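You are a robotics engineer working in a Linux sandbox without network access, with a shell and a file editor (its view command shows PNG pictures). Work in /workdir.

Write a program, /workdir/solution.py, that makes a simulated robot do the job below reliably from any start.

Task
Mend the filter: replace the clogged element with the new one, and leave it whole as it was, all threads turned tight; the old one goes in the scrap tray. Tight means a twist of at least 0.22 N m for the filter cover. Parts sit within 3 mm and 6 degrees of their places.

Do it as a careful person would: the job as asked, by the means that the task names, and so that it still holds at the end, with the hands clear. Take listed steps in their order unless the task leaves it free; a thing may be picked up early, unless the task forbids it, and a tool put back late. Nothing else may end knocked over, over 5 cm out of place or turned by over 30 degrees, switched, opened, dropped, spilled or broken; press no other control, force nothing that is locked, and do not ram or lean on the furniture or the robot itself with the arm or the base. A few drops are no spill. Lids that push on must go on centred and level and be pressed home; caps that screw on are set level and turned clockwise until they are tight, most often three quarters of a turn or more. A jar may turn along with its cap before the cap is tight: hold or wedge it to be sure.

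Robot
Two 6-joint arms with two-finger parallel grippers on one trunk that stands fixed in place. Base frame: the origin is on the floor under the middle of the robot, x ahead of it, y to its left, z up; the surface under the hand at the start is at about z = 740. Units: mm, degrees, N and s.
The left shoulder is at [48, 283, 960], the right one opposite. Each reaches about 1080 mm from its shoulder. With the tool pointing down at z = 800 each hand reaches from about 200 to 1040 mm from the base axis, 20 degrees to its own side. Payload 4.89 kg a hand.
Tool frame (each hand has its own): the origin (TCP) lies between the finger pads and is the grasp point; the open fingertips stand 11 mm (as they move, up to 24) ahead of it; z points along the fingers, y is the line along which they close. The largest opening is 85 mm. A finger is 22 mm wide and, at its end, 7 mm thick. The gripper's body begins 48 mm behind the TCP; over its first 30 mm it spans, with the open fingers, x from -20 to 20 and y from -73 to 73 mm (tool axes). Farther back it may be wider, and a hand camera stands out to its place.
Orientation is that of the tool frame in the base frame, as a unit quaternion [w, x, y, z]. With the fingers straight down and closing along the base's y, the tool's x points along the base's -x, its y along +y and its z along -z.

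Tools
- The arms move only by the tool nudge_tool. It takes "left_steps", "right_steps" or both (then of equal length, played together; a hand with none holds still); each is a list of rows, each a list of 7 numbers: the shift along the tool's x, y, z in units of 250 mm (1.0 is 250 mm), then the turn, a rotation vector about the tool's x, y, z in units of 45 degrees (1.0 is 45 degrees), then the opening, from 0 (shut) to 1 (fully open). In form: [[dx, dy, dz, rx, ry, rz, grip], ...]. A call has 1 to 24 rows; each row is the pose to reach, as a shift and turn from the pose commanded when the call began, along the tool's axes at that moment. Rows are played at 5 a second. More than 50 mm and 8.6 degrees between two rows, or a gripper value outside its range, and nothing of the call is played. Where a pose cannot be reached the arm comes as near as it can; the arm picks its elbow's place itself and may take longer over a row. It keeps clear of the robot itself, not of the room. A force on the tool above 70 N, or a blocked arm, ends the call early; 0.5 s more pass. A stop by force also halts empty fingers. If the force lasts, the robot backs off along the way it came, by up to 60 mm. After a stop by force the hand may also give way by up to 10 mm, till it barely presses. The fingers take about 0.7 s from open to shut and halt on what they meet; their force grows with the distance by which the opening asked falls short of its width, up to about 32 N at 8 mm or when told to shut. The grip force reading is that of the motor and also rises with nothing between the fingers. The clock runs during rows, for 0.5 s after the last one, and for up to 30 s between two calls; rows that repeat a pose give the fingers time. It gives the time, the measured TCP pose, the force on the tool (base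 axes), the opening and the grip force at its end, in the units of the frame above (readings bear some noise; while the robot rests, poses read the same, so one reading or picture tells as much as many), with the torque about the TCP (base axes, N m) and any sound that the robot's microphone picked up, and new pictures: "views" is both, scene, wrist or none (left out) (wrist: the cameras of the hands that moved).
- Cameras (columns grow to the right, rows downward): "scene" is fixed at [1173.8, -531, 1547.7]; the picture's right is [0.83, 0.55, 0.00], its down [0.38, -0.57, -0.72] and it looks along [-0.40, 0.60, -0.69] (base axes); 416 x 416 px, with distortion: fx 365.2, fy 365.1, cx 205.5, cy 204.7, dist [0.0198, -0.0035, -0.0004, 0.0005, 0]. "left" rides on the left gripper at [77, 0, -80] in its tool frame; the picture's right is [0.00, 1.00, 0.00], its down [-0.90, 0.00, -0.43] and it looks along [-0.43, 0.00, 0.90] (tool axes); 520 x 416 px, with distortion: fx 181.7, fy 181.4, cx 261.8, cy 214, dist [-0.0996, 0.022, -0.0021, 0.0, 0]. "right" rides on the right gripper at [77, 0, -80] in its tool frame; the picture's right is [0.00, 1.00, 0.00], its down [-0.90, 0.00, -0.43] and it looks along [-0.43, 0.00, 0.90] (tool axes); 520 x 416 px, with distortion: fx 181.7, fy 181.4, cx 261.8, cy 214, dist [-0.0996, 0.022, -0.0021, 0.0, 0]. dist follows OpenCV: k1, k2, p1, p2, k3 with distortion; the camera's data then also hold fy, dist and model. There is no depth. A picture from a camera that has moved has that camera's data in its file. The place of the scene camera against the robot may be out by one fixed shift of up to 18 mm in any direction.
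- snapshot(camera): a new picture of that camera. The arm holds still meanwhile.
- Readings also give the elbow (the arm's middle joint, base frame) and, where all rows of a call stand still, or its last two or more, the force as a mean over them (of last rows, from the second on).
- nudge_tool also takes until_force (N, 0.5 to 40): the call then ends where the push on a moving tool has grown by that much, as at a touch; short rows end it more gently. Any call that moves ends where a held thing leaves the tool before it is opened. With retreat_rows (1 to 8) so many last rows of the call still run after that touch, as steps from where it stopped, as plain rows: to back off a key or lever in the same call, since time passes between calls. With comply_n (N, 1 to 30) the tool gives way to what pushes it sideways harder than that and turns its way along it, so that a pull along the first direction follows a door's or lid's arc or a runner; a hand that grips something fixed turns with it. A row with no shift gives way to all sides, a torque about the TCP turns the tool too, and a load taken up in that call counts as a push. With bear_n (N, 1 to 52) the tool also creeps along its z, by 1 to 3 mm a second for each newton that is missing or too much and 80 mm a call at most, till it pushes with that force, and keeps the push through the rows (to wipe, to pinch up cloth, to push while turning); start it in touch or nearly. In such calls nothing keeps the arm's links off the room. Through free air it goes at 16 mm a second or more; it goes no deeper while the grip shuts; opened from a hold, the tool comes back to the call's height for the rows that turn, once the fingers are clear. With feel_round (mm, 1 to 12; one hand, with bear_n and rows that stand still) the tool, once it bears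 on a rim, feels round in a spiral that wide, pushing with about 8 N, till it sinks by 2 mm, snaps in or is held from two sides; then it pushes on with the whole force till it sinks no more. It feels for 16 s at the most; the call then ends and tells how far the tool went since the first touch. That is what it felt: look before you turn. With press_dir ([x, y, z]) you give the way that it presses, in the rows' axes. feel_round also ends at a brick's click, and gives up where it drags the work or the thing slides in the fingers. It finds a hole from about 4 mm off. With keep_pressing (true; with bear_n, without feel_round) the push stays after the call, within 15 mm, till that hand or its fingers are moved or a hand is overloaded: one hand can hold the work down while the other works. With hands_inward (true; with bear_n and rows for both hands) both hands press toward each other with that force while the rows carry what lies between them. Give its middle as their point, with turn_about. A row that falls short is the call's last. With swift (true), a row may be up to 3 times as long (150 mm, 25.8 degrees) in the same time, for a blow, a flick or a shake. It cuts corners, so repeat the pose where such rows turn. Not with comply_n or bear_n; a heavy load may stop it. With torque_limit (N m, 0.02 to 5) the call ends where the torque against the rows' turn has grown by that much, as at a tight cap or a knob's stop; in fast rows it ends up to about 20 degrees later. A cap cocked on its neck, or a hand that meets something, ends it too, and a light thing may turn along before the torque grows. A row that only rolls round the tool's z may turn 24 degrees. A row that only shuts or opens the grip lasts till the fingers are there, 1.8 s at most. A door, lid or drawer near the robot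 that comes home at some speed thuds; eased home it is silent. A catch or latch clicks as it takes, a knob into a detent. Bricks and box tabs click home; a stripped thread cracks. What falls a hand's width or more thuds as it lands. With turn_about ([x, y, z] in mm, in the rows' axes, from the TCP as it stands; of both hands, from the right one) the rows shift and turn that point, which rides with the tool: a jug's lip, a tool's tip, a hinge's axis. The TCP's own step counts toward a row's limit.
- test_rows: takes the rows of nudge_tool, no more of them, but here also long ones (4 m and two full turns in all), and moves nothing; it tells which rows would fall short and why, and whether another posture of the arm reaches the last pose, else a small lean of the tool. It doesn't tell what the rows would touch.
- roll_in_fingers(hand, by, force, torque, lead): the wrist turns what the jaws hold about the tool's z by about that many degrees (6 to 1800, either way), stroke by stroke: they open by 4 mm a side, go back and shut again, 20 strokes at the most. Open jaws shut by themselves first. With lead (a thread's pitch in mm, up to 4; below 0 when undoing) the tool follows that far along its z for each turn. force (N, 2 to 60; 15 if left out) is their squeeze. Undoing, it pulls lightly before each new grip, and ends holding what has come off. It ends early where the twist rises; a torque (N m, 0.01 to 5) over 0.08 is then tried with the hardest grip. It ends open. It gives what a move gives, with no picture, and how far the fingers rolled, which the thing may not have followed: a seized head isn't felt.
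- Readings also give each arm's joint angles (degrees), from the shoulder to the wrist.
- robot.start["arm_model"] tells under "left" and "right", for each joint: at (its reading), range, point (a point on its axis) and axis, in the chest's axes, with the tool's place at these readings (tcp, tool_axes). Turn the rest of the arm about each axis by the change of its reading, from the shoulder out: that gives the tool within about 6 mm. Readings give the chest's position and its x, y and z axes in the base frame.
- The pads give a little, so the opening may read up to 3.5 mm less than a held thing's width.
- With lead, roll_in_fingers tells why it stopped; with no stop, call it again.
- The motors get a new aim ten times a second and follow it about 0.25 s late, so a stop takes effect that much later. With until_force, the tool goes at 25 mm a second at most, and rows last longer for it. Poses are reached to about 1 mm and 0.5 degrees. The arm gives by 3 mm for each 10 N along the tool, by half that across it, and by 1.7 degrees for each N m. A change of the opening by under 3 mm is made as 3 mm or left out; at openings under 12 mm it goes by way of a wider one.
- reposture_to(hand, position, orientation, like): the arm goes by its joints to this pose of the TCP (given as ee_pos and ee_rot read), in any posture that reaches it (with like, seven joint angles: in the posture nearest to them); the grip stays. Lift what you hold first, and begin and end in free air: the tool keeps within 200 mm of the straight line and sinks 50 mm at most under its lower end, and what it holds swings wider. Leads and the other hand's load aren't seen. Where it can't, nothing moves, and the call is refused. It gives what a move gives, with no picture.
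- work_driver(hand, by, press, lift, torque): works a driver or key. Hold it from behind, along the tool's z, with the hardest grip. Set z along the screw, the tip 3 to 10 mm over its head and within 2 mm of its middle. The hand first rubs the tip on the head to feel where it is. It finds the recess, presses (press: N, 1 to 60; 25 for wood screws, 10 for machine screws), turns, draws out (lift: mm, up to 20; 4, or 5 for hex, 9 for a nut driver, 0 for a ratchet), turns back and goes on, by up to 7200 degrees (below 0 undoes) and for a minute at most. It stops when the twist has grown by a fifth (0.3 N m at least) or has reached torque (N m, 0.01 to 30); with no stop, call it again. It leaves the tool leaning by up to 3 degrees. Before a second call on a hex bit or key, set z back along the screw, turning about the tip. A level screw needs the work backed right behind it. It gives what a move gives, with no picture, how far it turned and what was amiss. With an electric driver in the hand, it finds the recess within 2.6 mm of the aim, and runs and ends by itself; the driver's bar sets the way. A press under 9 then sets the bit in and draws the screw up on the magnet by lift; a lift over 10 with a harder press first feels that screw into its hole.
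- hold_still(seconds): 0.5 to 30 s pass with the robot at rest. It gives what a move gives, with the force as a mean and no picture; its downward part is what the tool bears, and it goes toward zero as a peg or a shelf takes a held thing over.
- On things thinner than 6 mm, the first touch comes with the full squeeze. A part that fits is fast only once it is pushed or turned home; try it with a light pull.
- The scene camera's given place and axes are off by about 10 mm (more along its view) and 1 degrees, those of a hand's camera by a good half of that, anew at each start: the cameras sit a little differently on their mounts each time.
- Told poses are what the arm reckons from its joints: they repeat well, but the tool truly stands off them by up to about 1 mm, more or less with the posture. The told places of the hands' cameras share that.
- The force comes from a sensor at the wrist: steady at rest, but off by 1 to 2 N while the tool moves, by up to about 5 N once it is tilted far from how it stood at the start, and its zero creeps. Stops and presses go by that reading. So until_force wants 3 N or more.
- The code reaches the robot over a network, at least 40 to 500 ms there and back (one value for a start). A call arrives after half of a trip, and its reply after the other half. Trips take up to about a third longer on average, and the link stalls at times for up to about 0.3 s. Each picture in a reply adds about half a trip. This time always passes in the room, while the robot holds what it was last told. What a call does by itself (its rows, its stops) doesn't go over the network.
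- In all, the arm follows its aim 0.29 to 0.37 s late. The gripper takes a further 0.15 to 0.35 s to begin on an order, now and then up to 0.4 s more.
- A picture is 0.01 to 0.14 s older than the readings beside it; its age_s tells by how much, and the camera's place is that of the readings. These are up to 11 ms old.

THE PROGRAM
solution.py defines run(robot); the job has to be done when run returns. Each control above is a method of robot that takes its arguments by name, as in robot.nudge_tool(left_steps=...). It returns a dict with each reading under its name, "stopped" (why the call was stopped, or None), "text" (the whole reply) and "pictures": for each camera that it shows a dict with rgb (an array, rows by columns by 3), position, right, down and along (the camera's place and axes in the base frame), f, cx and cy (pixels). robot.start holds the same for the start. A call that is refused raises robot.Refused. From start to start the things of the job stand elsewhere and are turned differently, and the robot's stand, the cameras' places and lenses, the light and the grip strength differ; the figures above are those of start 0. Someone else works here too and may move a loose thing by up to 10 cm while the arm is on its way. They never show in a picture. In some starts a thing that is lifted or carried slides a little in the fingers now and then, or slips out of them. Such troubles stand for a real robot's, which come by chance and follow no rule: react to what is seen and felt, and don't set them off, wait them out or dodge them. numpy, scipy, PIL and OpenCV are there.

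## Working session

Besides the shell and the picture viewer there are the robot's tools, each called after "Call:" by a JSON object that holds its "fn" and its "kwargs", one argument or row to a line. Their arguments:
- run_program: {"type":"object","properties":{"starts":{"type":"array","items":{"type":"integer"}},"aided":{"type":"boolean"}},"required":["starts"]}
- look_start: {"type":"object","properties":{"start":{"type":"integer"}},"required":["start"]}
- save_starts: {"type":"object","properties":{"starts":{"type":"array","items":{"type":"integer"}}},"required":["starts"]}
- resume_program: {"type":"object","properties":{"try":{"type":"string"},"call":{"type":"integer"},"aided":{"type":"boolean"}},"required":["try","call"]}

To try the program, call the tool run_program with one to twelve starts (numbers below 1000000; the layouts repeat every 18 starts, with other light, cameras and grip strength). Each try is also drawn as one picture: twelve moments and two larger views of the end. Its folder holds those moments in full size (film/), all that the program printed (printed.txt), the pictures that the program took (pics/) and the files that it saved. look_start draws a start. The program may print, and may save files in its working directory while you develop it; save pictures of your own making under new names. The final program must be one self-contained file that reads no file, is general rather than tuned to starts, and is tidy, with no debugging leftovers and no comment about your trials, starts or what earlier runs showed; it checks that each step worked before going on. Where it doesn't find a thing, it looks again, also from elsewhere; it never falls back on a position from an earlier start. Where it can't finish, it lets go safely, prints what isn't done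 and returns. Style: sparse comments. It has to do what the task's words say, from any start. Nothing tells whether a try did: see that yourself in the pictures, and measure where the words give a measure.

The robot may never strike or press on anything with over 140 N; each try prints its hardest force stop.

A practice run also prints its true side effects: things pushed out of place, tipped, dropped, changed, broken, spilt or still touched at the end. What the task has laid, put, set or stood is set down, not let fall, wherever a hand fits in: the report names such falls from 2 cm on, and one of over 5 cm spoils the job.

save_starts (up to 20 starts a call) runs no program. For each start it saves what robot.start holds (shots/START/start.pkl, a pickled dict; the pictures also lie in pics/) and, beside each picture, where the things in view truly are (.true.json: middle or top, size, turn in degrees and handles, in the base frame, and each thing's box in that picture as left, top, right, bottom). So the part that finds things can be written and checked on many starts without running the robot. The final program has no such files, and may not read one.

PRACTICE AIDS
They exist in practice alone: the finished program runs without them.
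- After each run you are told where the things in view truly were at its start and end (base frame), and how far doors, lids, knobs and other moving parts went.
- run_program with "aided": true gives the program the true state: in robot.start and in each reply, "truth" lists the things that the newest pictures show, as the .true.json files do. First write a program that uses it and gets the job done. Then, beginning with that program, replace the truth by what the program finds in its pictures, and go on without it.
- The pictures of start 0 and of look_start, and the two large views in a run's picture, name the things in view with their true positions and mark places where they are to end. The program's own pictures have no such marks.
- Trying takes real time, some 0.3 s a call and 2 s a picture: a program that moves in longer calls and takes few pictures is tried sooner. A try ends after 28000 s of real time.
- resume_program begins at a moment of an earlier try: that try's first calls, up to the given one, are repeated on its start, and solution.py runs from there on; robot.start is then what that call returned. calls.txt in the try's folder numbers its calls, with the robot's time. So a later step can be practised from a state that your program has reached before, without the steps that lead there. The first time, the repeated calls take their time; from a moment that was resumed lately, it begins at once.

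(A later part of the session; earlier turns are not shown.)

```bash
cd /workdir; cat dev/src/45_view.py dev/src/47_find.py
```

```text
# ---------------------------------------------------------------- pictures

# How each material looks beside the table's wood: redness, blueness and log brightness, then their spreads.
LOOKS = {
    'wood': ((0.02, -0.02, -0.2), (0.05, 0.07, 0.5)),
    'red': ((1.1, 0.07, -0.4), (0.3, 0.1, 0.45)),
    'blue': ((-0.36, 1.0, -0.1), (0.1, 0.25, 0.5)),
    'brass': ((0.1, -0.25, -0.2), (0.2, 0.2, 0.5)),
    'steel': ((-0.14, 0.29, 0.15), (0.08, 0.08, 0.45)),
    'metal': ((-0.18, 0.26, -0.15), (0.08, 0.11, 0.35)),
    'black': ((-0.12, 0.27, -0.65), (0.08, 0.1, 0.45)),
    'paper': ((0.03, -0.47, -0.65), (0.1, 0.14, 0.5)),
    'sludge': ((0.09, -0.05, -1.95), (0.11, 0.13, 0.4)),
    'hole': ((0.0, -0.05, -1.8), (0.15, 0.3, 0.55)),
    'wire': ((-0.12, 0.24, -0.25), (0.07, 0.1, 0.55)),
    'print': ((-0.14, 0.27, 0.65), (0.06, 0.06, 0.3)),
    'any': ((0.0, 0.1, -0.3), (0.4, 0.4, 1.0)),
}
LOOK = {name: index for index, name in enumerate(LOOKS)}


def gripper_shape(width):
    tip, half = tip_reach(width), width / 2
    solids = [block((-38, 38), (-42, 42), (-150, -57), 'any')]
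    for side in (1, -1):
        for profile, thick in (([(half - 0.5, tip - 42), (half + 15, tip - 42), (half + 9, tip + 1.5), (half - 0.5, tip + 1.5)], 12.5),
                               ([(5, -75), (76, -75), (76, -55), (half + 26, tip - 34), (half - 3, tip - 34)], 20)):
            solids.append(Prism((np.array(profile) * [side, 1])[::side], -thick, thick, 'any'))
    return Thing(solids)


def contours(mask, breadth):
    broad = cv2.morphologyEx(mask, cv2.MORPH_OPEN, np.ones((breadth, breadth)))
    return cv2.findContours(broad, cv2.RETR_EXTERNAL, cv2.CHAIN_APPROX_SIMPLE)[0]


class Top:
    """The table's top as a grid of 10 mm cells: where wood was seen, and how far in from its rim each cell is."""

    def __init__(self):
        self.cells = np.stack(np.meshgrid(np.arange(100.0, 1500, 10), np.arange(-1000.0, 1000, 10), TABLE, indexing='ij'), -1)[:, :, 0]
        self.wood = np.zeros(self.cells.shape[:2], np.uint8)
        self.inward = np.full(self.wood.shape, 1e3)

    def see(self, view):
        pixels, steep = view.pixels(self.cells), unit(view.eye - self.cells)[..., 2] > 0.4
        wood = view.inside(pixels) & steep & (sample(view.wood.astype(np.float32), pixels) > 0.5)
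        self.wood |= cv2.medianBlur(wood.astype(np.uint8), 3)
        pieces = contours(cv2.drawContours(np.zeros_like(self.wood), contours(self.wood, 5), -1, 1, cv2.FILLED), 19)
        pieces = [piece for piece in pieces if cv2.contourArea(piece) > 0.25 * max(map(cv2.contourArea, pieces))]
        if pieces:
            hull = cv2.fillConvexPoly(np.zeros_like(self.wood), cv2.convexHull(np.vstack(pieces)), 1)
            self.inward = 10 * cv2.distanceTransform(hull, cv2.DIST_L2, 3)

    def cell(self, points):
        index = np.clip(np.round((points[..., :2] - self.cells[0, 0, :2]) / 10), 0, np.array(self.wood.shape) - 1).astype(int)
        return index[..., 0], index[..., 1]

    def holds(self, points, margin=0.0):
        return self.inward[self.cell(points)] > margin

    def bare(self, points):
        return (cv2.blur(self.wood.astype(np.float32), (7, 7))[self.cell(points)] > 0.85) & self.holds(points, 120)


class View:
    """A picture with its camera. The mount is the camera's shift and turn from where it is told to be."""

    def __init__(self, picture, mount, top, tool=None, width=85.0):
        self.picture, self.mount, self.top, self.tool, self.gripper = picture, mount, top, tool, gripper_shape(width)
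        self.told = np.column_stack([picture[key] for key in ('right', 'down', 'along')])
        self.focal, self.middle = np.array([picture['f'], picture.get('fy', picture['f'])]), np.array([picture['cx'], picture['cy']])
        self.dist = np.array(picture.get('dist', np.zeros(5)), float)
        rgb = np.asarray(picture['rgb'], np.float32)
        self.shape = np.array(rgb.shape[1::-1])
        self.beside_wood = rgb / self.wood_colour(rgb)
        soft = cv2.GaussianBlur(self.beside_wood, (0, 0), 0.9)
        level = soft.mean(2) + 0.06
        tints = (soft[..., ::2] - soft[..., 1:2]) / level[..., None]
        self.wood = (np.abs(tints).max(2) < 0.11) & (level > 0.42)
        wood = self.wood.astype(np.float32)
        light = (cv2.GaussianBlur(level * wood, (0, 0), 22) + 0.05) / (cv2.GaussianBlur(wood, (0, 0), 22) + 0.05)
        self.tones = np.dstack([tints, np.log(level / light)])

    def wood_colour(self, rgb):
        """The commonest of the browner colours where the view meets the middle of the table."""
        pixels = pixel_grid(self, (0, 0), self.shape * [1, 0.65], 3).reshape(-1, 2)
        rays = self.rays(pixels)
        places = self.eye + rays * (TABLE - self.eye[2]) / np.minimum(rays[:, 2:], -1e-3)
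        middle = (np.abs(places[:, :2] - [780, 0]) < [350, 480]).all(1)
        colours = cv2.blur(rgb, (3, 3))[pixels[:, 1], pixels[:, 0]][middle | (middle.sum() < 1500)] + 1
        colours = colours[(colours[:, 0] < 2 * colours[:, 1]) & (colours[:, 1] > 0.5 * np.median(colours[:, 1]))]
        blue = colours[:, 2] / colours[:, 1]
        colours = colours[np.abs(blue - np.percentile(blue, 20)) < 0.06]
        return (np.median(colours / colours[:, 1:2], 0) * np.median(colours[:, 1])).astype(np.float32)

    @property
    def eye(self):
        return self.picture['position'] + self.told @ self.mount[:3]

    @property
    def axes(self):
        return self.told @ cv2.Rodrigues(np.radians(self.mount[3:]))[0]

    def pixels(self, points):
        seen = (points - self.eye) @ self.axes
        flat = np.clip(seen[..., :2] / np.maximum(seen[..., 2:], 1e-3), -3, 3)
        k1, k2, p1, p2, k3 = self.dist
        r2 = (flat * flat).sum(-1, keepdims=True)
        bent = flat * (1 + r2 * (k1 + r2 * (k2 + r2 * k3)) + 2 * (flat @ [p2, p1])[..., None]) + r2 * [p2, p1]
        return bent * self.focal + self.middle

    def rays(self, pixels):
        lens = np.array([[self.focal[0], 0, self.middle[0]], [0, self.focal[1], self.middle[1]], [0, 0, 1]])
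        flat = cv2.undistortPointsIter(np.reshape(pixels, (-1, 1, 2)).astype(float), lens, self.dist, None, None, (1, 20, 0))[:, 0]
        return unit(np.column_stack([flat, np.ones(len(flat))]) @ self.axes.T)

    def inside(self, pixels, margin=0):
        return ((pixels >= margin) & (pixels <= self.shape - 1 - margin)).all(-1)

    def behind(self, room, rays):
        """Depth and look of what the rays meet among the table, the known things and the gripper."""
        depth = (TABLE - self.eye[2]) / np.minimum(rays[:, 2], -1e-3)
        look = np.where(self.top.holds(self.eye + rays * depth[:, None], 55), LOOK['wood'], LOOK['any'])
        shapes = [(THINGS[name], pose) for name, pose in room.items()] + [(self.gripper, self.tool)] * (self.tool is not None)
        for thing, pose in shapes:
            close = np.flatnonzero(np.linalg.norm(np.cross(rays, pose.centre - self.eye), axis=1) < thing.size)
            if len(close):
                near, its = thing.cast(pose.local(self.eye), rays[close] @ pose.frame)
                first = near < depth[close]
                depth[close[first]], look[close[first]] = near[first], its[first]
        return depth, look

    def gains(self, pixels, known):
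        """For each pixel and look, from -1 to 1: how much better that look explains it than the known one."""
        means, spreads = np.array(list(LOOKS.values())).transpose(1, 0, 2)
        tones = self.tones[pixels[:, 1], pixels[:, 0], None]
        fits = np.maximum(-0.5 * (((tones - means) / spreads) ** 2).sum(2) - np.log(spreads).sum(1), -1.0)
        # Nothing counts in favour off the table, nor in front of the leaflet with its pictures of the parts.
        gains = np.where(known[:, None] >= LOOK['print'], np.minimum(fits - fits.max(1, keepdims=True) + 2, 0),
                         fits - fits[np.arange(len(known)), known, None])
        # Bare steel may mirror anything, so little counts against it.
        worst = np.where(np.arange(len(LOOKS)) == LOOK['steel'], -0.3, -1.0)
        return np.clip(gains / 3, worst, 1) * (np.arange(len(LOOKS)) != LOOK['any'])


def pixel_grid(view, low, high, step):
    low, high = np.maximum(low, 0), np.minimum(high, view.shape - 1)
    return np.stack(np.meshgrid(*(np.arange(a, b, step) for a, b in zip(low, high))), -1).round().astype(int)


def sample(image, pixels):
    grid = np.asarray(pixels, np.float32)
    return cv2.remap(image, grid[..., 0], grid[..., 1], cv2.INTER_LINEAR, borderMode=cv2.BORDER_REPLICATE)


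def outline(view, room, name, reach):
    """Seen points of a thing's outline in its own frame, their normals in the picture, and where along these an edge lies."""
    pose = room[name]
    points, runs = (np.vstack(both) for both in zip(*(solid.edges(pose.local(view.eye)) for solid in THINGS[name].sharp)))
    world = pose.world(points)
    pixels = view.pixels(world)
    normals = unit((view.pixels(pose.world(points + 0.1 * runs)) - pixels)[:, ::-1] * [1, -1])
    distance = np.linalg.norm(world - view.eye, axis=1)
    seen = view.inside(pixels, reach + 2) & (view.behind(room, unit(world - view.eye))[0] > distance - 0.3)
    if seen.sum() < 6:
        return np.zeros((0, 3)), np.zeros((0, 2)), np.zeros(0)
    points, pixels, normals, distance = points[seen], pixels[seen], normals[seen], distance[seen]
    # An edge is of use where the model has different looks on its two sides, and the fingers are on neither.
    (near_a, look_a), (near_b, look_b) = (view.behind(room, view.rays(pixels + side * normals)) for side in (-0.15, 0.15))
    useful = (look_a != look_b) & (look_a != LOOK['any']) & (look_b != LOOK['any'])
    steps = np.arange(-reach - 1, reach + 1.1, 0.25)
    lines = pixels[:, None] + steps[:, None] * normals[:, None]
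    soft = cv2.GaussianBlur(view.beside_wood, (0, 0), 0.6)
    colours = np.mean([sample(soft, lines + side * normals[:, None, ::-1] * [1, -1]) for side in (-1, 0, 1)], 0)
    change = colours[:, 4:] - colours[:, :-4]
    change = np.linalg.norm(change - 0.7 * change.mean(2, keepdims=True), axis=2)
    steps = steps[2:-2]
    peaks = (change[:, 1:-1] >= change[:, :-2]) & (change[:, 1:-1] > change[:, 2:])
    best = 1 + np.argmax(peaks * change[:, 1:-1] * np.exp(-0.5 * (steps[1:-1] / (0.7 * reach)) ** 2), 1)
    a, b, c = (change[np.arange(len(best)), best + k] for k in (-1, 0, 1))
    found = steps[best] + 0.25 * np.clip(0.5 * (a - c) / np.minimum(a - 2 * b + c, -1e-9), -1, 1)
    useful &= (b >= a) & (b >= c) & (b > 0.025)
    return points[useful], normals[useful], ((pixels * normals).sum(1) + found)[useful]


def fit_edges(views, room, names, apply, spreads, reaches=(5, 3, 2, 1.5)):
    """Find the values with which apply lays the things' outlines on the edges in the views. Gives them and the edges' misses."""
    values, spreads = np.zeros(len(spreads)), np.array(spreads, float)
    for reach in reaches:
        apply(values)
        found = [(view, name, *outline(view, room, name, reach)) for view in views for name in names]

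        def misses(trial):
            apply(trial)
            return np.concatenate([(view.pixels(room[name].world(points)) * normals).sum(1) - edge
                                   for view, name, points, normals, edge in found])

        for _ in range(4):
            now = misses(values)
            slopes = np.column_stack([(misses(values + 1e-2 * step) - now) / 1e-2 for step in np.eye(len(values))])
            weighted = slopes.T / (1 + (now / (0.25 * reach)) ** 2)
            values = values - np.linalg.solve(weighted @ slopes + np.diag(4 / spreads ** 2), weighted @ now + 4 * values / spreads ** 2)
    return values, misses(values)


# ---------------------------------------------------------------- finding things

MARKS = {'filter': ['red'], 'tray': ['metal'], 'cover': ['black'], 'valve': ['blue'], 'spring': ['wire'],
         'old element': ['sludge', 'steel'], 'new element': ['paper', 'steel']}


class Patch:
    """The pixels round a place in one view, to try poses of a thing on."""

    def __init__(self, view, room, centre, radius, count=900):
        ring = view.pixels(centre + radius * np.vstack([np.eye(3), -np.eye(3), direction(np.arange(45, 360, 90))]))
        low, high = np.maximum(ring.min(0), 0), np.minimum(ring.max(0), view.shape)
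        step = max(1.0, np.sqrt(np.prod(np.maximum(high - low, 1)) / count))
        pixels = pixel_grid(view, low, high, step).reshape(-1, 2)
        self.eye, self.rays = view.eye, view.rays(pixels) if len(pixels) else np.zeros((0, 3))
        self.depth, self.known = view.behind(room, self.rays)
        self.gains = view.gains(pixels, self.known)
        self.area = (step * np.linalg.norm(centre - view.eye) / view.focal[0]) ** 2 * (self.rays @ view.axes[:, 2]) ** 3

    def score(self, thing, poses):
        """For each pose: the area that speaks for it less the area that speaks against it, and the area that can tell."""
        depth, look = thing.cast(poses.local(self.eye)[:, None], self.rays @ poses.frame)
        shown = (depth < self.depth + 0.5) * self.area
        telling = (self.known < LOOK['print']) & (look != self.known)
        return np.array([(self.gains[np.arange(len(self.rays)), look] * shown).sum(1), (shown * telling).sum(1)])


def evidence(views, room, name, pose):
    """How well the views bear out a pose, from -1 to 1, and how much of the thing each of them shows."""
    thing = THINGS[name]
    one = Pose(pose.centre[None], pose.axis[None], pose.yaw[None])
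    score, area = sum(Patch(view, room.without(name), pose.centre, 1.1 * thing.size).score(thing, one)[:, 0] for view in views)
    return score / max(area, 1.0), area / len(views) / np.prod(np.sort(thing.high - thing.low)[1:])


def borne_out(views, room, name, pose):
    quality, shown = evidence(views, room, name, pose)
    return quality > 0.22 and shown > 0.06


def marked(gains, name):
    return np.maximum(gains[:, [LOOK[look] for look in MARKS[name]]].max(1), 0)


def hints(view, room, name, count=3):
    """Places where the view has a spot of the thing's colour that nothing known accounts for."""
    grid = pixel_grid(view, (0, 0), view.shape, 2)
    pixels = grid.reshape(-1, 2)
    rays = view.rays(pixels)
    depth, known = view.behind(room, rays)
    places = view.eye + rays * depth[:, None]
    gains = marked(view.gains(pixels, known), name).reshape(grid.shape[:2]).astype(np.float32)
    size = 0.22 * THINGS[name].size * view.focal[0] / (view.eye[2] - TABLE)
    spots = cv2.GaussianBlur(gains, (0, 0), size) - 0.8 * cv2.GaussianBlur(gains, (0, 0), 3 * size)
    peaks = (spots == cv2.dilate(spots, np.ones((2 * int(2 * size) + 1,) * 2))) & (spots > 0.08)
    best = np.argsort(-(spots * peaks).ravel())[:min(count, peaks.sum())]
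    lift = 0.0 if name == 'filter' else 0.45 * (THINGS[name].high - THINGS[name].low)[2]
    return [places[i] + rays[i] * lift / rays[i, 2] for i in best]


def descend(views, room, name, rows, reach, scale, rounds):
    """Improve rows of (x, y, z, tilt, heading) by trial. With no scale for z they rest on what lies under them."""
    thing, rng = THINGS[name], np.random.default_rng(0)
    patches = [Patch(view, room, np.median(rows[:, :3], 0), thing.size + reach) for view in views]
    for _ in range(rounds):
        if not scale[2]:
            rows[:, 2] = room.ground(rows) + thing.height(rows[:, 3]) if name in PARTS else TABLE
        scores = sum(patch.score(thing, pose_of(rows))[0] for patch in patches)
        top, scale = rows[np.argsort(-scores)[:8]], 0.62 * np.array(scale)
        rows = np.vstack([top, top[rng.integers(0, 8, 70)] + rng.normal(size=(70, 5)) * scale])
    return scores.max(), rows


def pose_of(rows):
    return Pose(rows[..., :3], direction(rows[..., 4], rows[..., 3]), rows[..., 4])


def rest_near(views, room, name, near, spread):
    """For each way to rest, the pose near a place that the views bear out best: (score, pose), best first."""
    rng, room, found = np.random.default_rng(0), room.without(name), []
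    for tilt in PARTS[name].rests if name in PARTS else (0,):
        count = 300 if tilt % 180 or name not in PARTS else 100
        headings = rng.uniform(30, 150, count) if name == 'leaflet' else rng.uniform(0, 360, count)
        rows = np.column_stack([near + rng.normal(size=(count, 3)) * spread, np.full(count, tilt), headings])
        rows = descend(views, room, name, rows, 1.5 * spread, [0.6 * spread, 0.6 * spread, 0, 0, 25], 3)[1]
        rows[8:24] = np.tile(rows[:8], (2, 1)) + np.outer(np.repeat([180 * (name != 'leaflet'), 0], 8), [0, 0, 0, 0, 1])
        score, rows = descend(views, room, name, rows, 0.4 * spread, [0.2 * spread, 0.2 * spread, 0, 0, 12], 4)
        found.append((score, pose_of(rows[0])))
    return sorted(found, key=lambda item: -item[0])


def haunts(room, name):
    """Poses that a part can fall into other than on open ground."""
    if name == 'spring':
        return [riding(room['valve'])] if 'valve' in room else []
    return [room.seat(name, over) for over in (0, *PARTS[name].catches)] if name in PARTS else []


def spot(view, room, name):
    """About where a thing is that may be anywhere in the view, or None."""
    found = [rest_near([view], room, name, near, 6 + 0.3 * THINGS[name].size)[0] for near in hints(view, room, name)]
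    for _, pose in sorted(found, key=lambda item: -item[0]):
        quality, shown = evidence([view], room, name, pose)
        if quality > 0.33 and shown > (0.25 if name in PARTS else 0.12) and stands_out(view, room, name, pose):
            return pose
    return next((pose for pose in haunts(room, name) if borne_out([view], room, name, pose)), None)


def merit(views, room, name, pose):
    quality, shown = evidence(views, room, name, pose)
    return quality + 4 * min(shown, 0.15)


def locate(views, room, name, near):
    """The likeliest pose of a part by several views from afar. A single view can mistake how far off it is."""
    places = [near] + [pose.centre for pose in (spot(view, room, name) for view in views) if pose is not None]
    poses = [rest_near(views, room, name, place, 6 + 0.3 * PARTS[name].size)[0][1] for place in places]
    return max(poses + haunts(room, name), key=lambda pose: merit(views, room, name, pose))


def track(views, room, name, rise=0.0):
    """A thing's pose close to where it was last, resting as it did, give or take a rise."""
    pose, riders, rng = room[name], room.riders(name), np.random.default_rng(0)
    tilted = name in PARTS and 1 < pose.tilt < 179
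    turn, spread = 8.0 * (tilted or name not in PARTS), 4 + THINGS[name].size / 30
    scale = np.array([spread, spread, rise + 1e-6, 0, turn])
    for _ in range(3):
        rows = np.tile([*pose.centre, pose.tilt, heading(pose.axis) if tilted else pose.yaw], (90, 1))
        rows[1:] += rng.normal(size=(89, 5)) * scale
        rows = descend(views, room.without(name, *riders), 'laden' if riders else name, rows, 12, 0.6 * scale, 5)[1]
        before, pose = pose, pose_of(rows[0])
        if np.linalg.norm(pose.centre - before.centre) < spread:
            break
    if name == 'spring':
        return pose
    starts = [(pose, (4, 2.5, 1.5)), (pose, (7, 4, 2.5, 1.5))]
    starts += [(room[name], (4, 2.5, 1.5))] * bool(np.linalg.norm(pose.centre - room[name].centre) < 6)
    fits = [sharpen(views, room.having(name, start), name, [4, 4, rise, 0, 0, turn], reaches) for start, reaches in starts]
    return min(fits, key=lambda fit: fit[1])[0]


def coil_axis(views, centre):
    """The spring's axis: it runs across the lines of its coils in every view."""
    planes = np.zeros((3, 3))
    for view in views:
        middle = view.pixels(centre)
        radius = 9 * view.focal[0] / np.linalg.norm(centre - view.eye)
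        pixels = pixel_grid(view, middle - radius, middle + radius, 1).reshape(-1, 2)
        pixels = pixels[np.linalg.norm(pixels - middle, axis=1) < radius]
        if len(pixels) > 20:
            grey = np.log(cv2.GaussianBlur(view.beside_wood.mean(2), (0, 0), 0.6) + 0.1)
            slopes = np.column_stack([cv2.Scharr(grey, -1, *order)[pixels[:, 1], pixels[:, 0]] for order in ((1, 0), (0, 1))])
            (weak, strong), ways = np.linalg.eigh(slopes.T @ slopes)
            normal = unit(np.cross(*view.rays(middle + np.outer([-1, 1], ways[:, 1]))))
            planes += (strong - weak) / (strong + weak + 1e-9) * np.outer(normal, normal)
    choices = np.vstack([direction(np.arange(0.0, 180.0, 2.0)), UP])
    return choices[np.argmin(((choices @ planes) * choices).sum(1))]


def study(views, room, name, near):
    """The pose of a part from several close views, however it lies."""
    part, room, found = PARTS[name], room.without(name), []
    starts = [pose for _, pose in rest_near(views, room, name, near, 4 + 0.15 * part.size)[:3]]
    for start in starts + [pose for pose in haunts(room, name) if np.linalg.norm((pose.centre - near)[:2]) < 40]:
        rows = np.tile([*start.centre, start.tilt, start.yaw], (60, 1))
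        rows[1:] += np.random.default_rng(0).normal(size=(59, 5)) * [2, 2, 3, 6, 6]
        pose = pose_of(descend(views, room, name, rows, 10, [2, 2, 2, 5, 5], 6)[1][0])
        if name == 'spring':
            pose, miss = Pose(pose.centre, coil_axis(views, pose.centre)), 0.0
        else:
            pose, miss = sharpen(views, Room(room, **{name: pose}), name, [3, 3, 3, 12, 12, 12], (5, 4, 3, 2))
        found.append((merit(views, room, name, pose) - miss, pose))
    pose = max(found, key=lambda item: item[0])[1]
    ends = [pose, Pose(pose.centre, -pose.axis)]
    pose = max(ends, key=lambda end: evidence(views, room, name, end)[0] if 180 in part.rests else -end.tilt)
    tilt = min(part.rests, key=lambda rest: abs(rest - pose.tilt))
    height = room.ground(pose.centre[None])[0] + part.height(tilt)
    if abs(tilt - pose.tilt) < 60 / part.size ** 0.6:
        if abs(height - pose.centre[2]) < 3.5:
            return Pose(at(pose.centre, height), direction(heading(pose.axis), tilt))
        if tilt == 0:
            return Pose(pose.centre)
    return pose


def stands_out(view, room, name, pose):
    """Whether the thing's colour ends at its outline, as that of the floor or a cabinet would not."""
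    around = Patch(view, Room(room, **{name: pose}), pose.centre, 1.8 * THINGS[name].size + 10)
    return (marked(around.gains, name) > 0.5).mean() < 0.15


def sharpen(views, room, name, spreads, reaches=(4, 2.5, 1.5), frame=np.eye(3)):
    """Fit a thing's outline, shifting and turning it on the frame's axes by about the spreads. Gives its pose and the mean miss."""
    trial = Room(room)

    def apply(values):
        trial.update(room.having(name, room[name].moved(frame @ values[:3], frame @ values[3:])))

    misses = fit_edges(views, trial, [name], apply, np.maximum(spreads, 1e-3), reaches)[1]
    return trial[name], np.append(np.minimum(np.abs(misses), 1), [1] * 3).mean()


def find_leaflet(views):
    """The pose of the leaflet, wherever it stands on the table, or None. One view may show just a corner of it."""
    top = views[0].top
    places = top.cells[::6, ::6][top.inward[::6, ::6] > 0]
    rows = np.array([(*place, 0, yaw) for place in places for yaw in range(30, 151, 20)])
    scores = sum(Patch(view, Room(), places.mean(0), 900.0, 500).score(THINGS['leaflet'], pose_of(rows))[0] for view in views)
    fits = [rest_near(views, Room(), 'leaflet', row[:3], 40.0)[0][1] for row in rows[np.argsort(-scores)[:3]]]
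    pose = max(fits, key=lambda fit: np.prod(evidence(views, Room(), 'leaflet', fit)))
    quality, shown = evidence(views, Room(), 'leaflet', pose)
    return pose if quality > 0.5 and shown > 0.25 else None


def find_carton(views):
    """The pose of the carton of wipes, by the strip of tape along its lid, or None."""
    top, found = views[0].top, [(0.55, None)]
    by_table = cv2.dilate(top.inward, np.ones((31, 31))) > 0
    offsets = top.cells[:21, :21] - top.cells[10, 10]
    for view in views:
        pixels = view.pixels(top.cells + 110 * UP)
        tape, card = (np.float32((np.abs(sample(view.tones, pixels) - tone) < [0.08, 0.11, 0.5]).all(-1) & view.inside(pixels))
                      for tone in ((0.06, -0.18, 0.0), (-0.08, 0.13, 0.1)))
        for yaw in np.arange(0.0, 180.0, 4.0):
            along, across = (np.abs(offsets @ direction(yaw + turn)) for turn in (0, 90))
            strip, flanks = (along < 80) & (across < 23), (along < 80) & (np.abs(across - 42) < 15)
            scores = cv2.filter2D(tape, -1, strip / strip.sum()) * cv2.filter2D(card, -1, flanks / flanks.sum()) * by_table
            found.append((scores.max(), Pose(top.cells.reshape(-1, 3)[scores.argmax()], UP, yaw)))
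    return max(found, key=lambda item: item[0])[1]


def align(views, room, mount):
    """Fit the mount of one camera and the pose of the closed filter to views from all sides. Tells whether they all agree."""
    mount[:] = 0
    apparent = [rest_near([view], room.without('cover'), 'filter', room['filter'].centre, 14.0)[0][1] for view in views]
    rows, sides = [np.eye(5)[2:] * 0.3], [np.zeros(3)]
    for view, pose in zip(views, apparent):
        ray = pose.centre - view.eye
        rows.append(np.hstack([np.eye(2), np.outer(ray[:2] / ray[2], view.told[2]) - view.told[:2]]))
        sides.append(pose.centre[:2])
    first = np.linalg.lstsq(np.vstack(rows), np.concatenate(sides), rcond=None)[0]
    yaw = np.degrees(np.angle(sum(np.exp(2j * np.radians(pose.yaw)) for pose in apparent))) / 2

    def apply(values):
        room['filter'] = Pose(at(first[:2] + values[:2], TABLE), UP, yaw + values[2])
        room['cover'] = room.seat('cover', -THREAD)
        mount[:] = values[3:] + [*first[2:], 0, 0, 0]

    misses = fit_edges(views, room, ['filter', 'cover'], apply, [10, 10, 5, 8, 8, 12, 0.7, 0.7, 0.7], (8, 6, 4, 2.5, 1.5))[1]
    room['filter'] = max((room['filter'].moved(0, turn * UP) for turn in (0, 180)), key=lambda pose: evidence(views, room, 'filter', pose)[0])
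    agreed = np.sum(np.abs(misses) < 0.6) / max(len(misses), 100)
    return len(views) > 2 and agreed > 0.65 and min(evidence([view], room, 'filter', room['filter'])[0] for view in views) > 0.7
```

```bash
cd /workdir; cat dev/src/00_head.py dev/src/10_parts.py; cat dev/vis.py dev/after.sh dev/ed.py dev/build.sh dev/trace.py
```

```text
"""Replace the element of the return filter: cover, valve with spring and old element out; new element, valve, spring and cover in."""
import contextlib
import itertools

import cv2
import numpy as np
from scipy.spatial.transform import Rotation

TABLE = 740.0
LOW = TABLE + 165.0    # nothing on the table but the leaflet stands higher
UP = np.array([0.0, 0.0, 1.0])
SIDES = ('left', 'right')
CAMERA = np.array([77.0, 0.0, -80.0])


class Failed(Exception):
    """The job cannot go on."""


class Astray(Failed):
    """Things are out of sight or out of reach."""

    def __init__(self, names, why):
        super().__init__(f'{why} the ' + ' and the '.join(names))
        self.names = names


class Bumped(Exception):
    """A move did not arrive."""


class NoWay(Bumped):
    """A move was not begun."""


class Changed(Exception):
    """Something is not where the step was planned for."""


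class Dropped(Exception):
    """The held thing left the fingers."""


def wrap(deg):
    return (deg + 180.0) % 360.0 - 180.0


def heading(v):
    return np.degrees(np.arctan2(v[..., 1], v[..., 0]))


def direction(yaw, tilt=90.0):
    yaw, tilt = np.broadcast_arrays(np.radians(yaw), np.radians(tilt))
    return np.stack([np.cos(yaw) * np.sin(tilt), np.sin(yaw) * np.sin(tilt), np.cos(tilt)], -1)


def unit(v):
    return v / np.maximum(np.linalg.norm(v, axis=-1, keepdims=True), 1e-9)


def at(xy, z):
    return np.array([xy[0], xy[1], z], float)


def tool_axes(pose):
    """A pose is (x, y, z, yaw, lean): the jaws close level, and a positive lean points the fingers away from the camera."""
    yaw, lean = pose[..., 3], pose[..., 4]
    return np.stack([direction(yaw, 270.0 - lean), direction(yaw + 90.0), direction(yaw, 180.0 - lean)], -1)


def tip_reach(width):
    return np.sqrt(57.05 ** 2 - (width / 2 - 5.0) ** 2) - 32.5


# ---------------------------------------------------------------- the things

def combined(a, b):
    return np.hypot(np.maximum(a, 0), np.maximum(b, 0)) + np.minimum(np.maximum(a, b), 0)


class Can:
    """A cylinder along z."""

    def __init__(self, radius, low, high, look, x=0.0, y=0.0):
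        self.radius, self.low, self.high, self.look, self.xy = radius, low, high, look, np.array([x, y], float)
        self.corners = np.array([at(self.xy + radius * direction(a)[:2], z) for a in range(0, 360, 30)
                                 for z in np.linspace(low, high, 2 + int((high - low) / 20))])

    def gap(self, p):
        radial = np.hypot(p[..., 0] - self.xy[0], p[..., 1] - self.xy[1])
        return combined(radial - self.radius, np.maximum(self.low - p[..., 2], p[..., 2] - self.high))

    def span(self, eye, rays):
        """Where rays enter and leave it."""
        x, y = eye[..., 0] - self.xy[0], eye[..., 1] - self.xy[1]
        a, b = rays[..., 0] ** 2 + rays[..., 1] ** 2 + 1e-12, rays[..., 0] * x + rays[..., 1] * y
        root = np.sqrt(np.maximum(b * b - a * (x * x + y * y - self.radius ** 2), 0))
        low, high = ((z - eye[..., 2]) / (rays[..., 2] + 1e-12) for z in (self.low, self.high))
        return np.maximum((-b - root) / a, np.minimum(low, high)), np.minimum((root - b) / a, np.maximum(low, high))

    def edges(self, eye):
        """Points on its outline as seen from the eye, and the way that the outline runs there."""
        turn = np.linspace(0, 360, int(np.clip(4 * self.radius, 20, 96)), endpoint=False)
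        rel = eye[:2] - self.xy
        grazing = heading(rel) + np.array([-1, 1]) * np.degrees(np.arccos(min(self.radius / (np.hypot(*rel) + 1e-6), 1)))
        rises = np.arange(self.low + 2.5, self.high - 2, 2.5)
        points = [self.radius * direction(turn) + at(self.xy, z) for z in (self.low, self.high)]
        points += [self.radius * direction(a) + at(self.xy, 0) + np.outer(rises, UP) for a in grazing]
        return np.vstack(points), np.vstack([direction(turn + 90)] * 2 + [np.tile(UP, (2 * len(rises), 1))])


class Prism:
    """A convex, anticlockwise profile in y and z, drawn out along x."""

    def __init__(self, profile, low, high, look):
        self.profile, self.low, self.high, self.look = np.array(profile, float), low, high, look
        self.sides = np.roll(self.profile, -1, 0) - self.profile
        self.corners = np.array([(x, y, z) for x in (low, high) for y, z in self.profile])
        self.normals = np.array([(0, z, -y) for y, z in unit(self.sides)] + [(-1, 0, 0), (1, 0, 0)])
        self.offsets = (self.corners @ self.normals.T).max(0)

    def gap(self, p):
        rel = p[..., None, 1:] - self.profile
        along = np.clip((rel * self.sides).sum(-1) / (self.sides ** 2).sum(-1), 0, 1)
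        flat = np.linalg.norm(rel - along[..., None] * self.sides, axis=-1).min(-1)
        inside = (p @ self.normals[:-2].T < self.offsets[:-2]).all(-1)
        return combined(np.where(inside, -flat, flat), np.maximum(self.low - p[..., 0], p[..., 0] - self.high))

    def span(self, eye, rays):
        near, far = -np.inf, np.inf
        for normal, offset in zip(self.normals, self.offsets):
            slope = rays @ normal + 1e-12
            depth = (offset - eye @ normal) / slope
            near, far = np.where(slope < 0, np.maximum(near, depth), near), np.where(slope > 0, np.minimum(far, depth), far)
        return near, far

    def edges(self, eye):
        ends = self.corners.reshape(2, -1, 3)
        points, runs = [], []
        for a, b in zip(np.vstack([*ends, ends[0]]), np.vstack([*np.roll(ends, 1, 1), ends[1]])):
            length = np.linalg.norm(b - a)
            steps = np.arange(6.0, length - 5, max(4.0, length / 50))
            points.append(a + np.outer(steps, unit(b - a)))
            runs.append(np.tile(unit(b - a), (len(steps), 1)))
        return np.vstack(points), np.vstack(runs)


def block(x, y, z, look):
    return Prism([(y[0], z[0]), (y[1], z[0]), (y[1], z[1]), (y[0], z[1])], *x, look)


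def walls(x, y, top, look):
    return [block(*span, (0, top), look) for span in (((-x, x), (-y, 2 - y)), ((-x, x), (y - 2, y)), ((-x, 2 - x), (-y, y)), ((x - 2, x), (-y, y)))]


class Thing:
    """Solids in a frame of their own. The first so many have sharp outlines."""

    def __init__(self, solids, sharp=None):
        self.solids, self.sharp = solids, solids[:sharp]
        self.corners = np.vstack([solid.corners for solid in solids])
        self.low, self.high = self.corners.min(0), self.corners.max(0)
        self.size = np.linalg.norm(self.corners, axis=1).max()

    def gap(self, points):
        gap = np.linalg.norm(np.maximum(np.maximum(self.low - points, points - self.high), 0), axis=-1)
        near = gap < 95
        gap[near] = np.min([solid.gap(points[near]) for solid in self.solids], 0)
        return gap

    def cast(self, eye, rays):
        """How far each ray goes, and the look of what it meets."""
        depth, look = np.full(rays.shape[:-1], np.inf), np.zeros(rays.shape[:-1], int)
        for solid in self.solids:
            near, far = solid.span(eye, rays)
            first = (near < far) & (far > 0) & (near < depth)
            depth[first], look[first] = near[first], LOOK[solid.look]
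        return depth, look


class Part(Thing):
    """A round part of the filter, with its middle at the origin."""

    def __init__(self, solids, width, grip, depth, seat, floor, mouth, catches, rests):
        super().__init__(solids)
        self.width, self.loose = width, min(85.0, width + 18.0)    # the jaws' opening on it, and when they let it go
        self.grip, self.depth = grip, depth    # the point of its axis that is held, and how far the fingertips pass it
        self.seat = seat      # heights over the table in the whole filter: of its middle,
        self.floor = floor    # of what the fingers must keep over,
        self.mouth = mouth    # and of what its foot must clear on the way in and out
        self.catches = catches    # how far over its place it stops on an edge if it comes in off centre
        self.rests = rests        # tilts at which it lies still
        self.half, self.radius = round(self.high[2]), self.high[0]

    def height(self, tilt):
        """Of its middle over what it rests on."""
        cos, sin = np.cos(np.radians(tilt)), np.abs(np.sin(np.radians(tilt)))
        return np.max([can.radius * sin - z * cos for can in self.solids for z in (can.low, can.high)], axis=0)


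def element(pleats):
    solids = [Can(19.5, -40, -37, 'steel'), Can(18.8, -37, 37, pleats), Can(19.5, 37, 40, 'steel'), Can(8.5, -40.1, 40.1, pleats)]
    return Part(solids, 39, 29, 11, 66, 84, 81.5, (55.5, 12), (0, 90))


PARTS = {
    'cover': Part([Can(29.5, -37, 35, 'black'), Can(27.7, 35, 37, 'black'), Can(26, -37.1, -36, 'hole')],
                  58, 14, 14, 114, 75, 138, (4.5,), (0, 90, 180)),
    'valve': Part([Can(7.5, -13, -5, 'blue'), Can(15.5, -5, 5, 'blue'), Can(7, 5, 13, 'brass')],
                  31, 0, 9, 111, 107.5, 106, (6.5,), (0, 42, 90, 142, 180)),
    'spring': Part([Can(10.5, -11, 11, 'wire'), Can(7, -11.1, 11.1, 'any')], 21, 1, 7, 127, 118, 124, (7.5,), (0, 90)),
    'old element': element('sludge'),
    'new element': element('paper'),
}
THREAD, PITCH = 6.0, 2.0    # the cover's seat is where its thread begins
TRAY, TRAY_FLOOR = np.array([75.0, 55.0, 32.0]), 4.0
THINGS = dict(
    PARTS,
    laden=Thing(PARTS['valve'].solids + [Can(10.5, 5, 27, 'wire')]),    # the valve with the spring on it
    filter=Thing([block((-85, 85), (-60, 60), (0, 6.5), 'red')]
                 + [Can(8.9, 6.5, 8, 'steel', x, y) for x in (-72, 72) for y in (-47, 47)]
                 + [Can(7, 8, 12.3, 'steel', x, y) for x in (-72, 72) for y in (-47, 47)]
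                 + [block((-50, 50), (-33, 33), (6.5, 13), 'steel'), Can(30, 13, 71, 'steel'), Can(25, 71, 81.5, 'steel'),
                    Can(21, 81, 81.6, 'any'), block((-12, 12), (25, 40), (37, 61), 'steel'),
                    block((-12, 12), (40, 48), (37, 61), 'brass'), block((-10, 10), (48, 61), (39, 59), 'red')], sharp=9),
    tray=Thing(walls(74.8, 54.8, 32, 'metal') + walls(75, 55, 31.8, 'any') + [block((-73, 73), (-53, 53), (0, TRAY_FLOOR), 'metal')],
               sharp=4),
    carton=Thing([block((-98, 98), (-72, 72), (0, 112), 'any')]),
    leaflet=Thing([Prism([(0, 0), (193, 0), (134, 265)], -210, 210, 'print')]),
)


class Pose:
    """Where a thing is: its origin, its z axis and the heading of its x axis. May hold many at once."""

    def __init__(self, centre, axis=UP, yaw=0.0):
        self.centre, self.yaw, axis = np.array(centre, float), np.array(yaw, float), unit(np.array(axis, float))
        side = unit(np.cross(axis, direction(self.yaw)) + 1e-7 * direction(self.yaw + 90))
        self.frame = np.stack([np.cross(side, axis), side, np.broadcast_to(axis, side.shape)], -1)

    @property
    def axis(self):
        return self.frame[..., 2]

    @property
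    def tilt(self):
        return np.degrees(np.arccos(np.clip(self.axis[..., 2], -1, 1)))

    def local(self, points):
        rel = points - self.centre
        return (rel[..., None, :] @ self.frame)[..., 0, :] if self.frame.ndim > 2 else rel @ self.frame

    def world(self, points):
        return points @ self.frame.T + self.centre

    def moved(self, shift, turn=(0.0, 0.0, 0.0)):
        pose = Pose(self.centre + shift, UP, self.yaw + turn[2])
        pose.frame = cv2.Rodrigues(np.radians(turn))[0] @ self.frame
        return pose


def riding(valve):
    """The spring's pose on the valve."""
    return valve.moved((PARTS['spring'].seat - PARTS['valve'].seat) * valve.axis)


class Room(dict):
    """What is known to stand on the table: poses by name."""

    def seat(self, name, over=0.0):
        return Pose(self['filter'].centre + (PARTS[name].seat + over) * UP)

    def on_filter(self, name):
        rel = self[name].centre - self['filter'].centre
        return np.hypot(*rel[:2]) < 25 and rel[2] > 55

    def in_place(self, name):
        """Whether a part is where it has to end."""
        if name == 'old element':
            inside = self['tray'].local(self[name].centre)
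            return (np.abs(inside[:2]) < TRAY[:2] - 15).all() and inside[2] < TRAY_FLOOR + PARTS[name].half + 4
        miss = self[name].centre - self.seat(name, -THREAD * (name == 'cover')).centre
        return np.hypot(*miss[:2]) < 4 and abs(miss[2]) < 2.5 and self[name].tilt < 6

    def riders(self, name):
        rides = name == 'valve' and {name, 'spring'} <= set(self) and np.linalg.norm(self['spring'].centre - riding(self[name]).centre) < 5
        return ('spring',) if rides and self[name].tilt < 20 else ()

    def put(self, name, pose):
        self.update({rider: riding(pose) for rider in self.riders(name)}, **{name: pose})

    def having(self, name, pose):
        room = Room(self)
        room.put(name, pose)
        return room

    def forget(self, name):
        for each in (*self.riders(name), name):
            self.pop(each, None)

    def without(self, *names):
        return Room({name: pose for name, pose in self.items() if name not in names})

    def ground(self, points):
        """Height of what lies under each point."""
        tops = np.column_stack([points[:, :2], np.full(len(points), TABLE + 400)])
        drops = [THINGS[name].cast(pose.local(tops), np.tile(-pose.frame[2], (len(tops), 1)))[0] for name, pose in self.items()
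                 if name != 'leaflet']
        return TABLE + 400 - np.min(drops + [np.full(len(tops), 400.0)], 0)

    def gap(self, points, skip=()):
        """Distance from points to the nearest thing, the table itself aside."""
        gaps = [THINGS[name].gap(pose.local(points)) - 4 * (name == 'leaflet') for name, pose in self.items() if name not in skip]
        return np.min(gaps + [np.full(points.shape[:-1], 999.0)], 0)

    def beyond_leaflet(self, points):
        return self['leaflet'].local(points)[..., 1] if 'leaflet' in self else np.zeros(points.shape[:-1])
import sys; sys.path.insert(0,'/workdir/dev')
from logs import *
np.set_printoptions(precision=2, suppress=True, linewidth=170)
src=''.join(open(f'/workdir/dev/src/{f}.py').read() for f in '00_head 10_parts 20_arm 30_hand 40_plan 45_view 47_find 50_eyes 60_job'.split())
exec(compile(src,'src','exec'))
TR={'cover': 'filter cover', 'valve': 'bypass valve', 'spring': 'hold-down spring', 'old element': 'clogged element', 'new element': 'new element'}
RUNS=['012_start0','013_start1','016_start2','012_start3','013_start4','016_start5','013_start6','012_start7','016_start8','013_start9','013_start10','016_start11','013_start13','016_start14','013_start15','016_start16','013_start17']
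def start_room(D):
    T={}
    for e in D['log'][:9][::-1]: T.update(e['truth'])
    T.update({t['name']:t for t in D['start']['truth']})
    r=Room(); r['filter']=Pose(at(T['filter cover']['centre'],TABLE),UP,90.)
    t=T['scrap tray']; r['tray']=Pose(at(t.get('centre',t.get('top')),TABLE),UP,t['yaw'])
    t=T['leaflet']; r['leaflet']=Pose(at(np.array(t['centre'])-96.5*direction(t['yaw']+90.),TABLE),UP,t['yaw'])
    r['new element']=Pose(T['new element']['centre']); r['cover']=r.seat('cover',-THREAD)
    return r
def view_of(e,mounts):
    c=e['cam']
    if c=='scene': return View(e['pic'],mounts[c],mounts['top'])
    R=Rotation.from_quat(np.roll(e['reply'][c+'_ee_rot'],-1)).as_matrix()
    tool=Pose(e['reply'][c+'_ee_pos']); tool.frame=R
    return View(e['pic'],mounts[c],mounts['top'],tool,e['reply'][c+'_width'])
def new_mounts(): return dict({c:np.zeros(6) for c in('left','right','scene')},top=Top())
def room_of(e):
    R=Room()
    for n,(c,f,y) in e['room'].items(): R[n]=Pose(c,UP,y); R[n].frame=f
    return R
def replay(D,upto):
    """top and mounts as they were at log entry upto"""
    m=new_mounts()
    for c in('left','right'): m['top'].see(View(D['start']['pictures'][c],m[c],m['top']))
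    for e in D['log'][:upto+1]: m[e['cam']][:]=e['mount']; m['top'].see(view_of(e,m))
    return m
def crop(v,centre,size,poses=(),px=240):
    u=v.pixels(np.array(centre,float)); k=size*v.focal[0]/np.linalg.norm(centre-v.eye); sc=px/2/k
    im=cv2.warpAffine(v.picture['rgb'],np.array([[1/sc,0,u[0]-k],[0,1/sc,u[1]-k]]),(px,px),flags=cv2.INTER_CUBIC|cv2.WARP_INVERSE_MAP)
    for n,p in poses:
        for so in THINGS[n].sharp:
            for q in (v.pixels(p.world(so.edges(p.local(v.eye))[0]))-u+k)*sc:
                if np.abs(q).max()<1e4: cv2.circle(im,(int(q[0]),int(q[1])),0,(255,0,255) if so.look in('hole','brass') else (0,255,0),-1)
    return im
class FakeRobot:
    def __init__(s,start): s.start=start
def job_at(run,i):
    D=load(run); i%=len(D['log']); m=replay(D,i); e=D['log'][i]
    J=Job(FakeRobot(D['start'])); J.reply=e['reply']; J.room=room_of(e); J.top=m['top']
    J.main=min(J.hands,key=lambda h:np.linalg.norm((h.arm.base-J.room['filter'].centre)[:2]))
    return J,D
#!/bin/bash
# lines of a trace from the first trouble on, up to the cover's install
f=/workdir/runs/$1/trace.txt
awk '/!!/{on=1} on{print} /screw_on/{if(on) exit}' $f | grep -v 'look #\|grip_cover\|turn_cover\|set_down\|  insert \|sink : True\|confirm tray\|confirm old' | cut -c1-150 | head -${2:-60}
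def sub(path, old, new):
    path='/workdir/dev/'+path
    s=open(path).read()
    assert s.count(old)==1, (path, s.count(old), old)
    open(path,'w').write(s.replace(old,new,1))
def between(path, a, b, new):
    path='/workdir/dev/'+path
    s=open(path).read(); i=s.index(a); j=s.index(b,i) if b else len(s)
    open(path,'w').write(s[:i]+new+s[j:])
#!/bin/bash
# usage: build.sh [extra files appended]
cd /workdir
cat dev/src/{00_head,10_parts,20_arm,30_hand,40_plan,45_view,47_find,50_eyes,60_job}.py "$@" > solution.py
python -m pyflakes solution.py 2>/dev/null | head; python -c "import solution"; rm -rf __pycache__


import pickle, time, traceback
np.set_printoptions(precision=1, suppress=True, linewidth=200)
TRUE = {'cover': 'filter cover', 'valve': 'bypass valve', 'spring': 'hold-down spring', 'old element': 'clogged element', 'new element': 'new element', 'tray': 'scrap tray'}
QUIET = ('grip_cover', 'turn_cover', 'sink', 'confirm', 'note_grip', 'check_grip')
LOG, LINES, TRUTH, STACKED = [], [], {}, []
def say(*a): LINES.append('%5.0f ' % JOB.reply['t'] + '  ' * len(STACKED) + ' '.join(map(str, a)))
def show(p): return 'None' if p is None else f'{p.centre} t{p.tilt:.0f}' + (f' h{heading(p.axis):.0f}' if 1 < p.tilt < 179 else '')
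def off(n, p=None):
    p = p or JOB.room.get(n); t = TRUTH.get(TRUE.get(n))
    if p is None or t is None or 'centre' not in t: return f'{n}: {show(p)}' + (f' true {t.get("centre")} t{t.get("tilt")}' if t else '')
    return f'{n}: {show(p)} off {p.centre - t["centre"]} true t{t["tilt"]}'
def traced(cls, name, after=None):
    f = getattr(cls, name)
    def g(self, *a, **k):
        label = name + ' ' + ' '.join(str(x) for x in a if isinstance(x, (str, Exception)) or isinstance(x, list) and x and isinstance(x[0], str))
        for x in a:
            if isinstance(x, Move): label += f' {x.hand.side} pick {x.pick} place {x.place} tilt {x.goals.tilt} cost {x.cost:.0f}'
        if not (after and name in QUIET): say(label)
        STACKED.append(label.strip())
        try:
            r = f(self, *a, **k)
            if after: say((label + ': ') * (name in QUIET) + after(self, r, *a))
            return r
        except Exception as e:
            if not getattr(e, 'said', 0): say('!!', type(e).__name__, e, self.active.pose if hasattr(self, 'active') else ''); e.said = 1
            raise
        finally: STACKED.pop()
    setattr(cls, name, g)
def grip_line(s, r, hand, *a):
    n, p = hand.load[0]; t = TRUTH.get(TRUE[n])
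    return f'held {p.centre} pitch {np.degrees(np.arctan2(p.axis[0], -p.axis[2])):.1f} w {hand.width}' + (f' true {hand.tool.local(np.array(t["centre"]))} t{t["tilt"]}' if t else '')
for n in ('unscrew', 'bring_near', 'scrap', 'install', 'take', 'insert', 'screw_on', 'recover', 'put_aside', 'let_go', 'search', 'set_down', 'roll_out'): traced(Job, n)
traced(Job, 'examine', lambda s, r, n: off(n) + (' | ' + off('spring') if n == 'valve' else ''))
traced(Job, 'confirm', lambda s, r, v, n, *a: off(n) + ' q %.2f %.2f' % (evidence(v, s.room, n, s.room[n]) if n in s.room else (0, 0)) + (' rider %.2f' % evidence(v, s.room, 'spring', s.room['spring'])[0] if s.room.riders(n) else ''))
traced(Job, 'calibrate', lambda s, r, h: f'{h.side} mount {h.mount} yaw {s.room["filter"].yaw:.1f} ' + off('cover') + f' leaflet {s.room["leaflet"].centre} {s.room["leaflet"].yaw:.0f}')
traced(Job, 'survey', lambda s, r: f'leaflet {s.room["leaflet"].centre} {s.room["leaflet"].yaw:.0f} true ' + (str(np.array(TRUTH['leaflet']['centre']) - 96.5 * direction(TRUTH['leaflet']['yaw'] + 90.)) + str(TRUTH['leaflet']['yaw']) if 'leaflet' in TRUTH else '') + ' ' + off('tray'))
traced(Job, 'grip_cover', lambda s, r, *a: f'w {s.main.width} force {s.main.read("mean force") - r[0]} at {s.main.pose}'); traced(Job, 'turn_cover', lambda s, r, *a: f'{r[0]:.0f} {r[1]} f {s.main.read("wrist_force")} T {s.main.read("ft_torque")[2]:.2f}'); traced(Job, 'check'); traced(Job, 'note_grip', grip_line); traced(Job, 'check_grip', grip_line)
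traced(Job, 'pull_tight', lambda s, r, rest: f'{r} twist {s.main.read("ft_torque")[2] - rest[1][2]:.2f}')
traced(Hand, 'sink', lambda s, r, d: f'{r} at {s.pose} f {s.read("mean force")}')
_spot = spot
def spot(view, room, name):
    p = _spot(view, room, name); say('spot', off(name, p) if p else name + ' none', '%.2f %.2f' % evidence([view], room, name, p) if p else ''); return p
def look(self, hand):
    hand.feel()
    r = self.robot.snapshot(camera=hand.side)
    T = {t['name']: t for t in r.get('truth', [])}; TRUTH.update(T)
    LOG.append(dict(tag='/'.join(s.split(' pick')[0] for s in STACKED), cam=hand.side, pic=r['pictures'][hand.side], truth=T, mount=hand.mount.copy(), t=self.reply['t'],
                    reply={k: v for k, v in self.reply.items() if k not in ('pictures', 'truth', 'text')},
                    room={n: (p.centre, p.frame, p.yaw) for n, p in self.room.items()}, load=[(n, p.centre, p.axis) for n, p in hand.load]))
    say('look #%d' % (len(LOG) - 1), hand.side, hand.pose)
    view = View(r['pictures'][hand.side], hand.mount, self.top, hand.tool, hand.width)
    self.top.see(view)
    return view
Job.look = look
_init = Job.__init__
def init(self, robot):
    global JOB
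    JOB = self; _init(self, robot)
Job.__init__ = init
_mend = Job.mend
def mend(self):
    try: _mend(self)
    except (Failed, Bumped): raise
    except Exception: LINES.append(traceback.format_exc()); print(LINES[-1][-400:]); raise
Job.mend = mend
_run = run
def run(robot):
    t0 = time.process_time()
    try: _run(robot)
    except Exception: LINES.append(traceback.format_exc()); print(LINES[-1][-300:])
    finally:
        open('trace.txt', 'w').write('\n'.join(LINES) + '\n')
        pickle.dump(dict(start=dict(robot.start), log=LOG), open('log.pkl', 'wb'))
        print('pics', len(LOG), 'cpu %.0f' % (time.process_time() - t0), [l.split('!!')[1][:60] for l in LINES if '!!' in l][:8])
```

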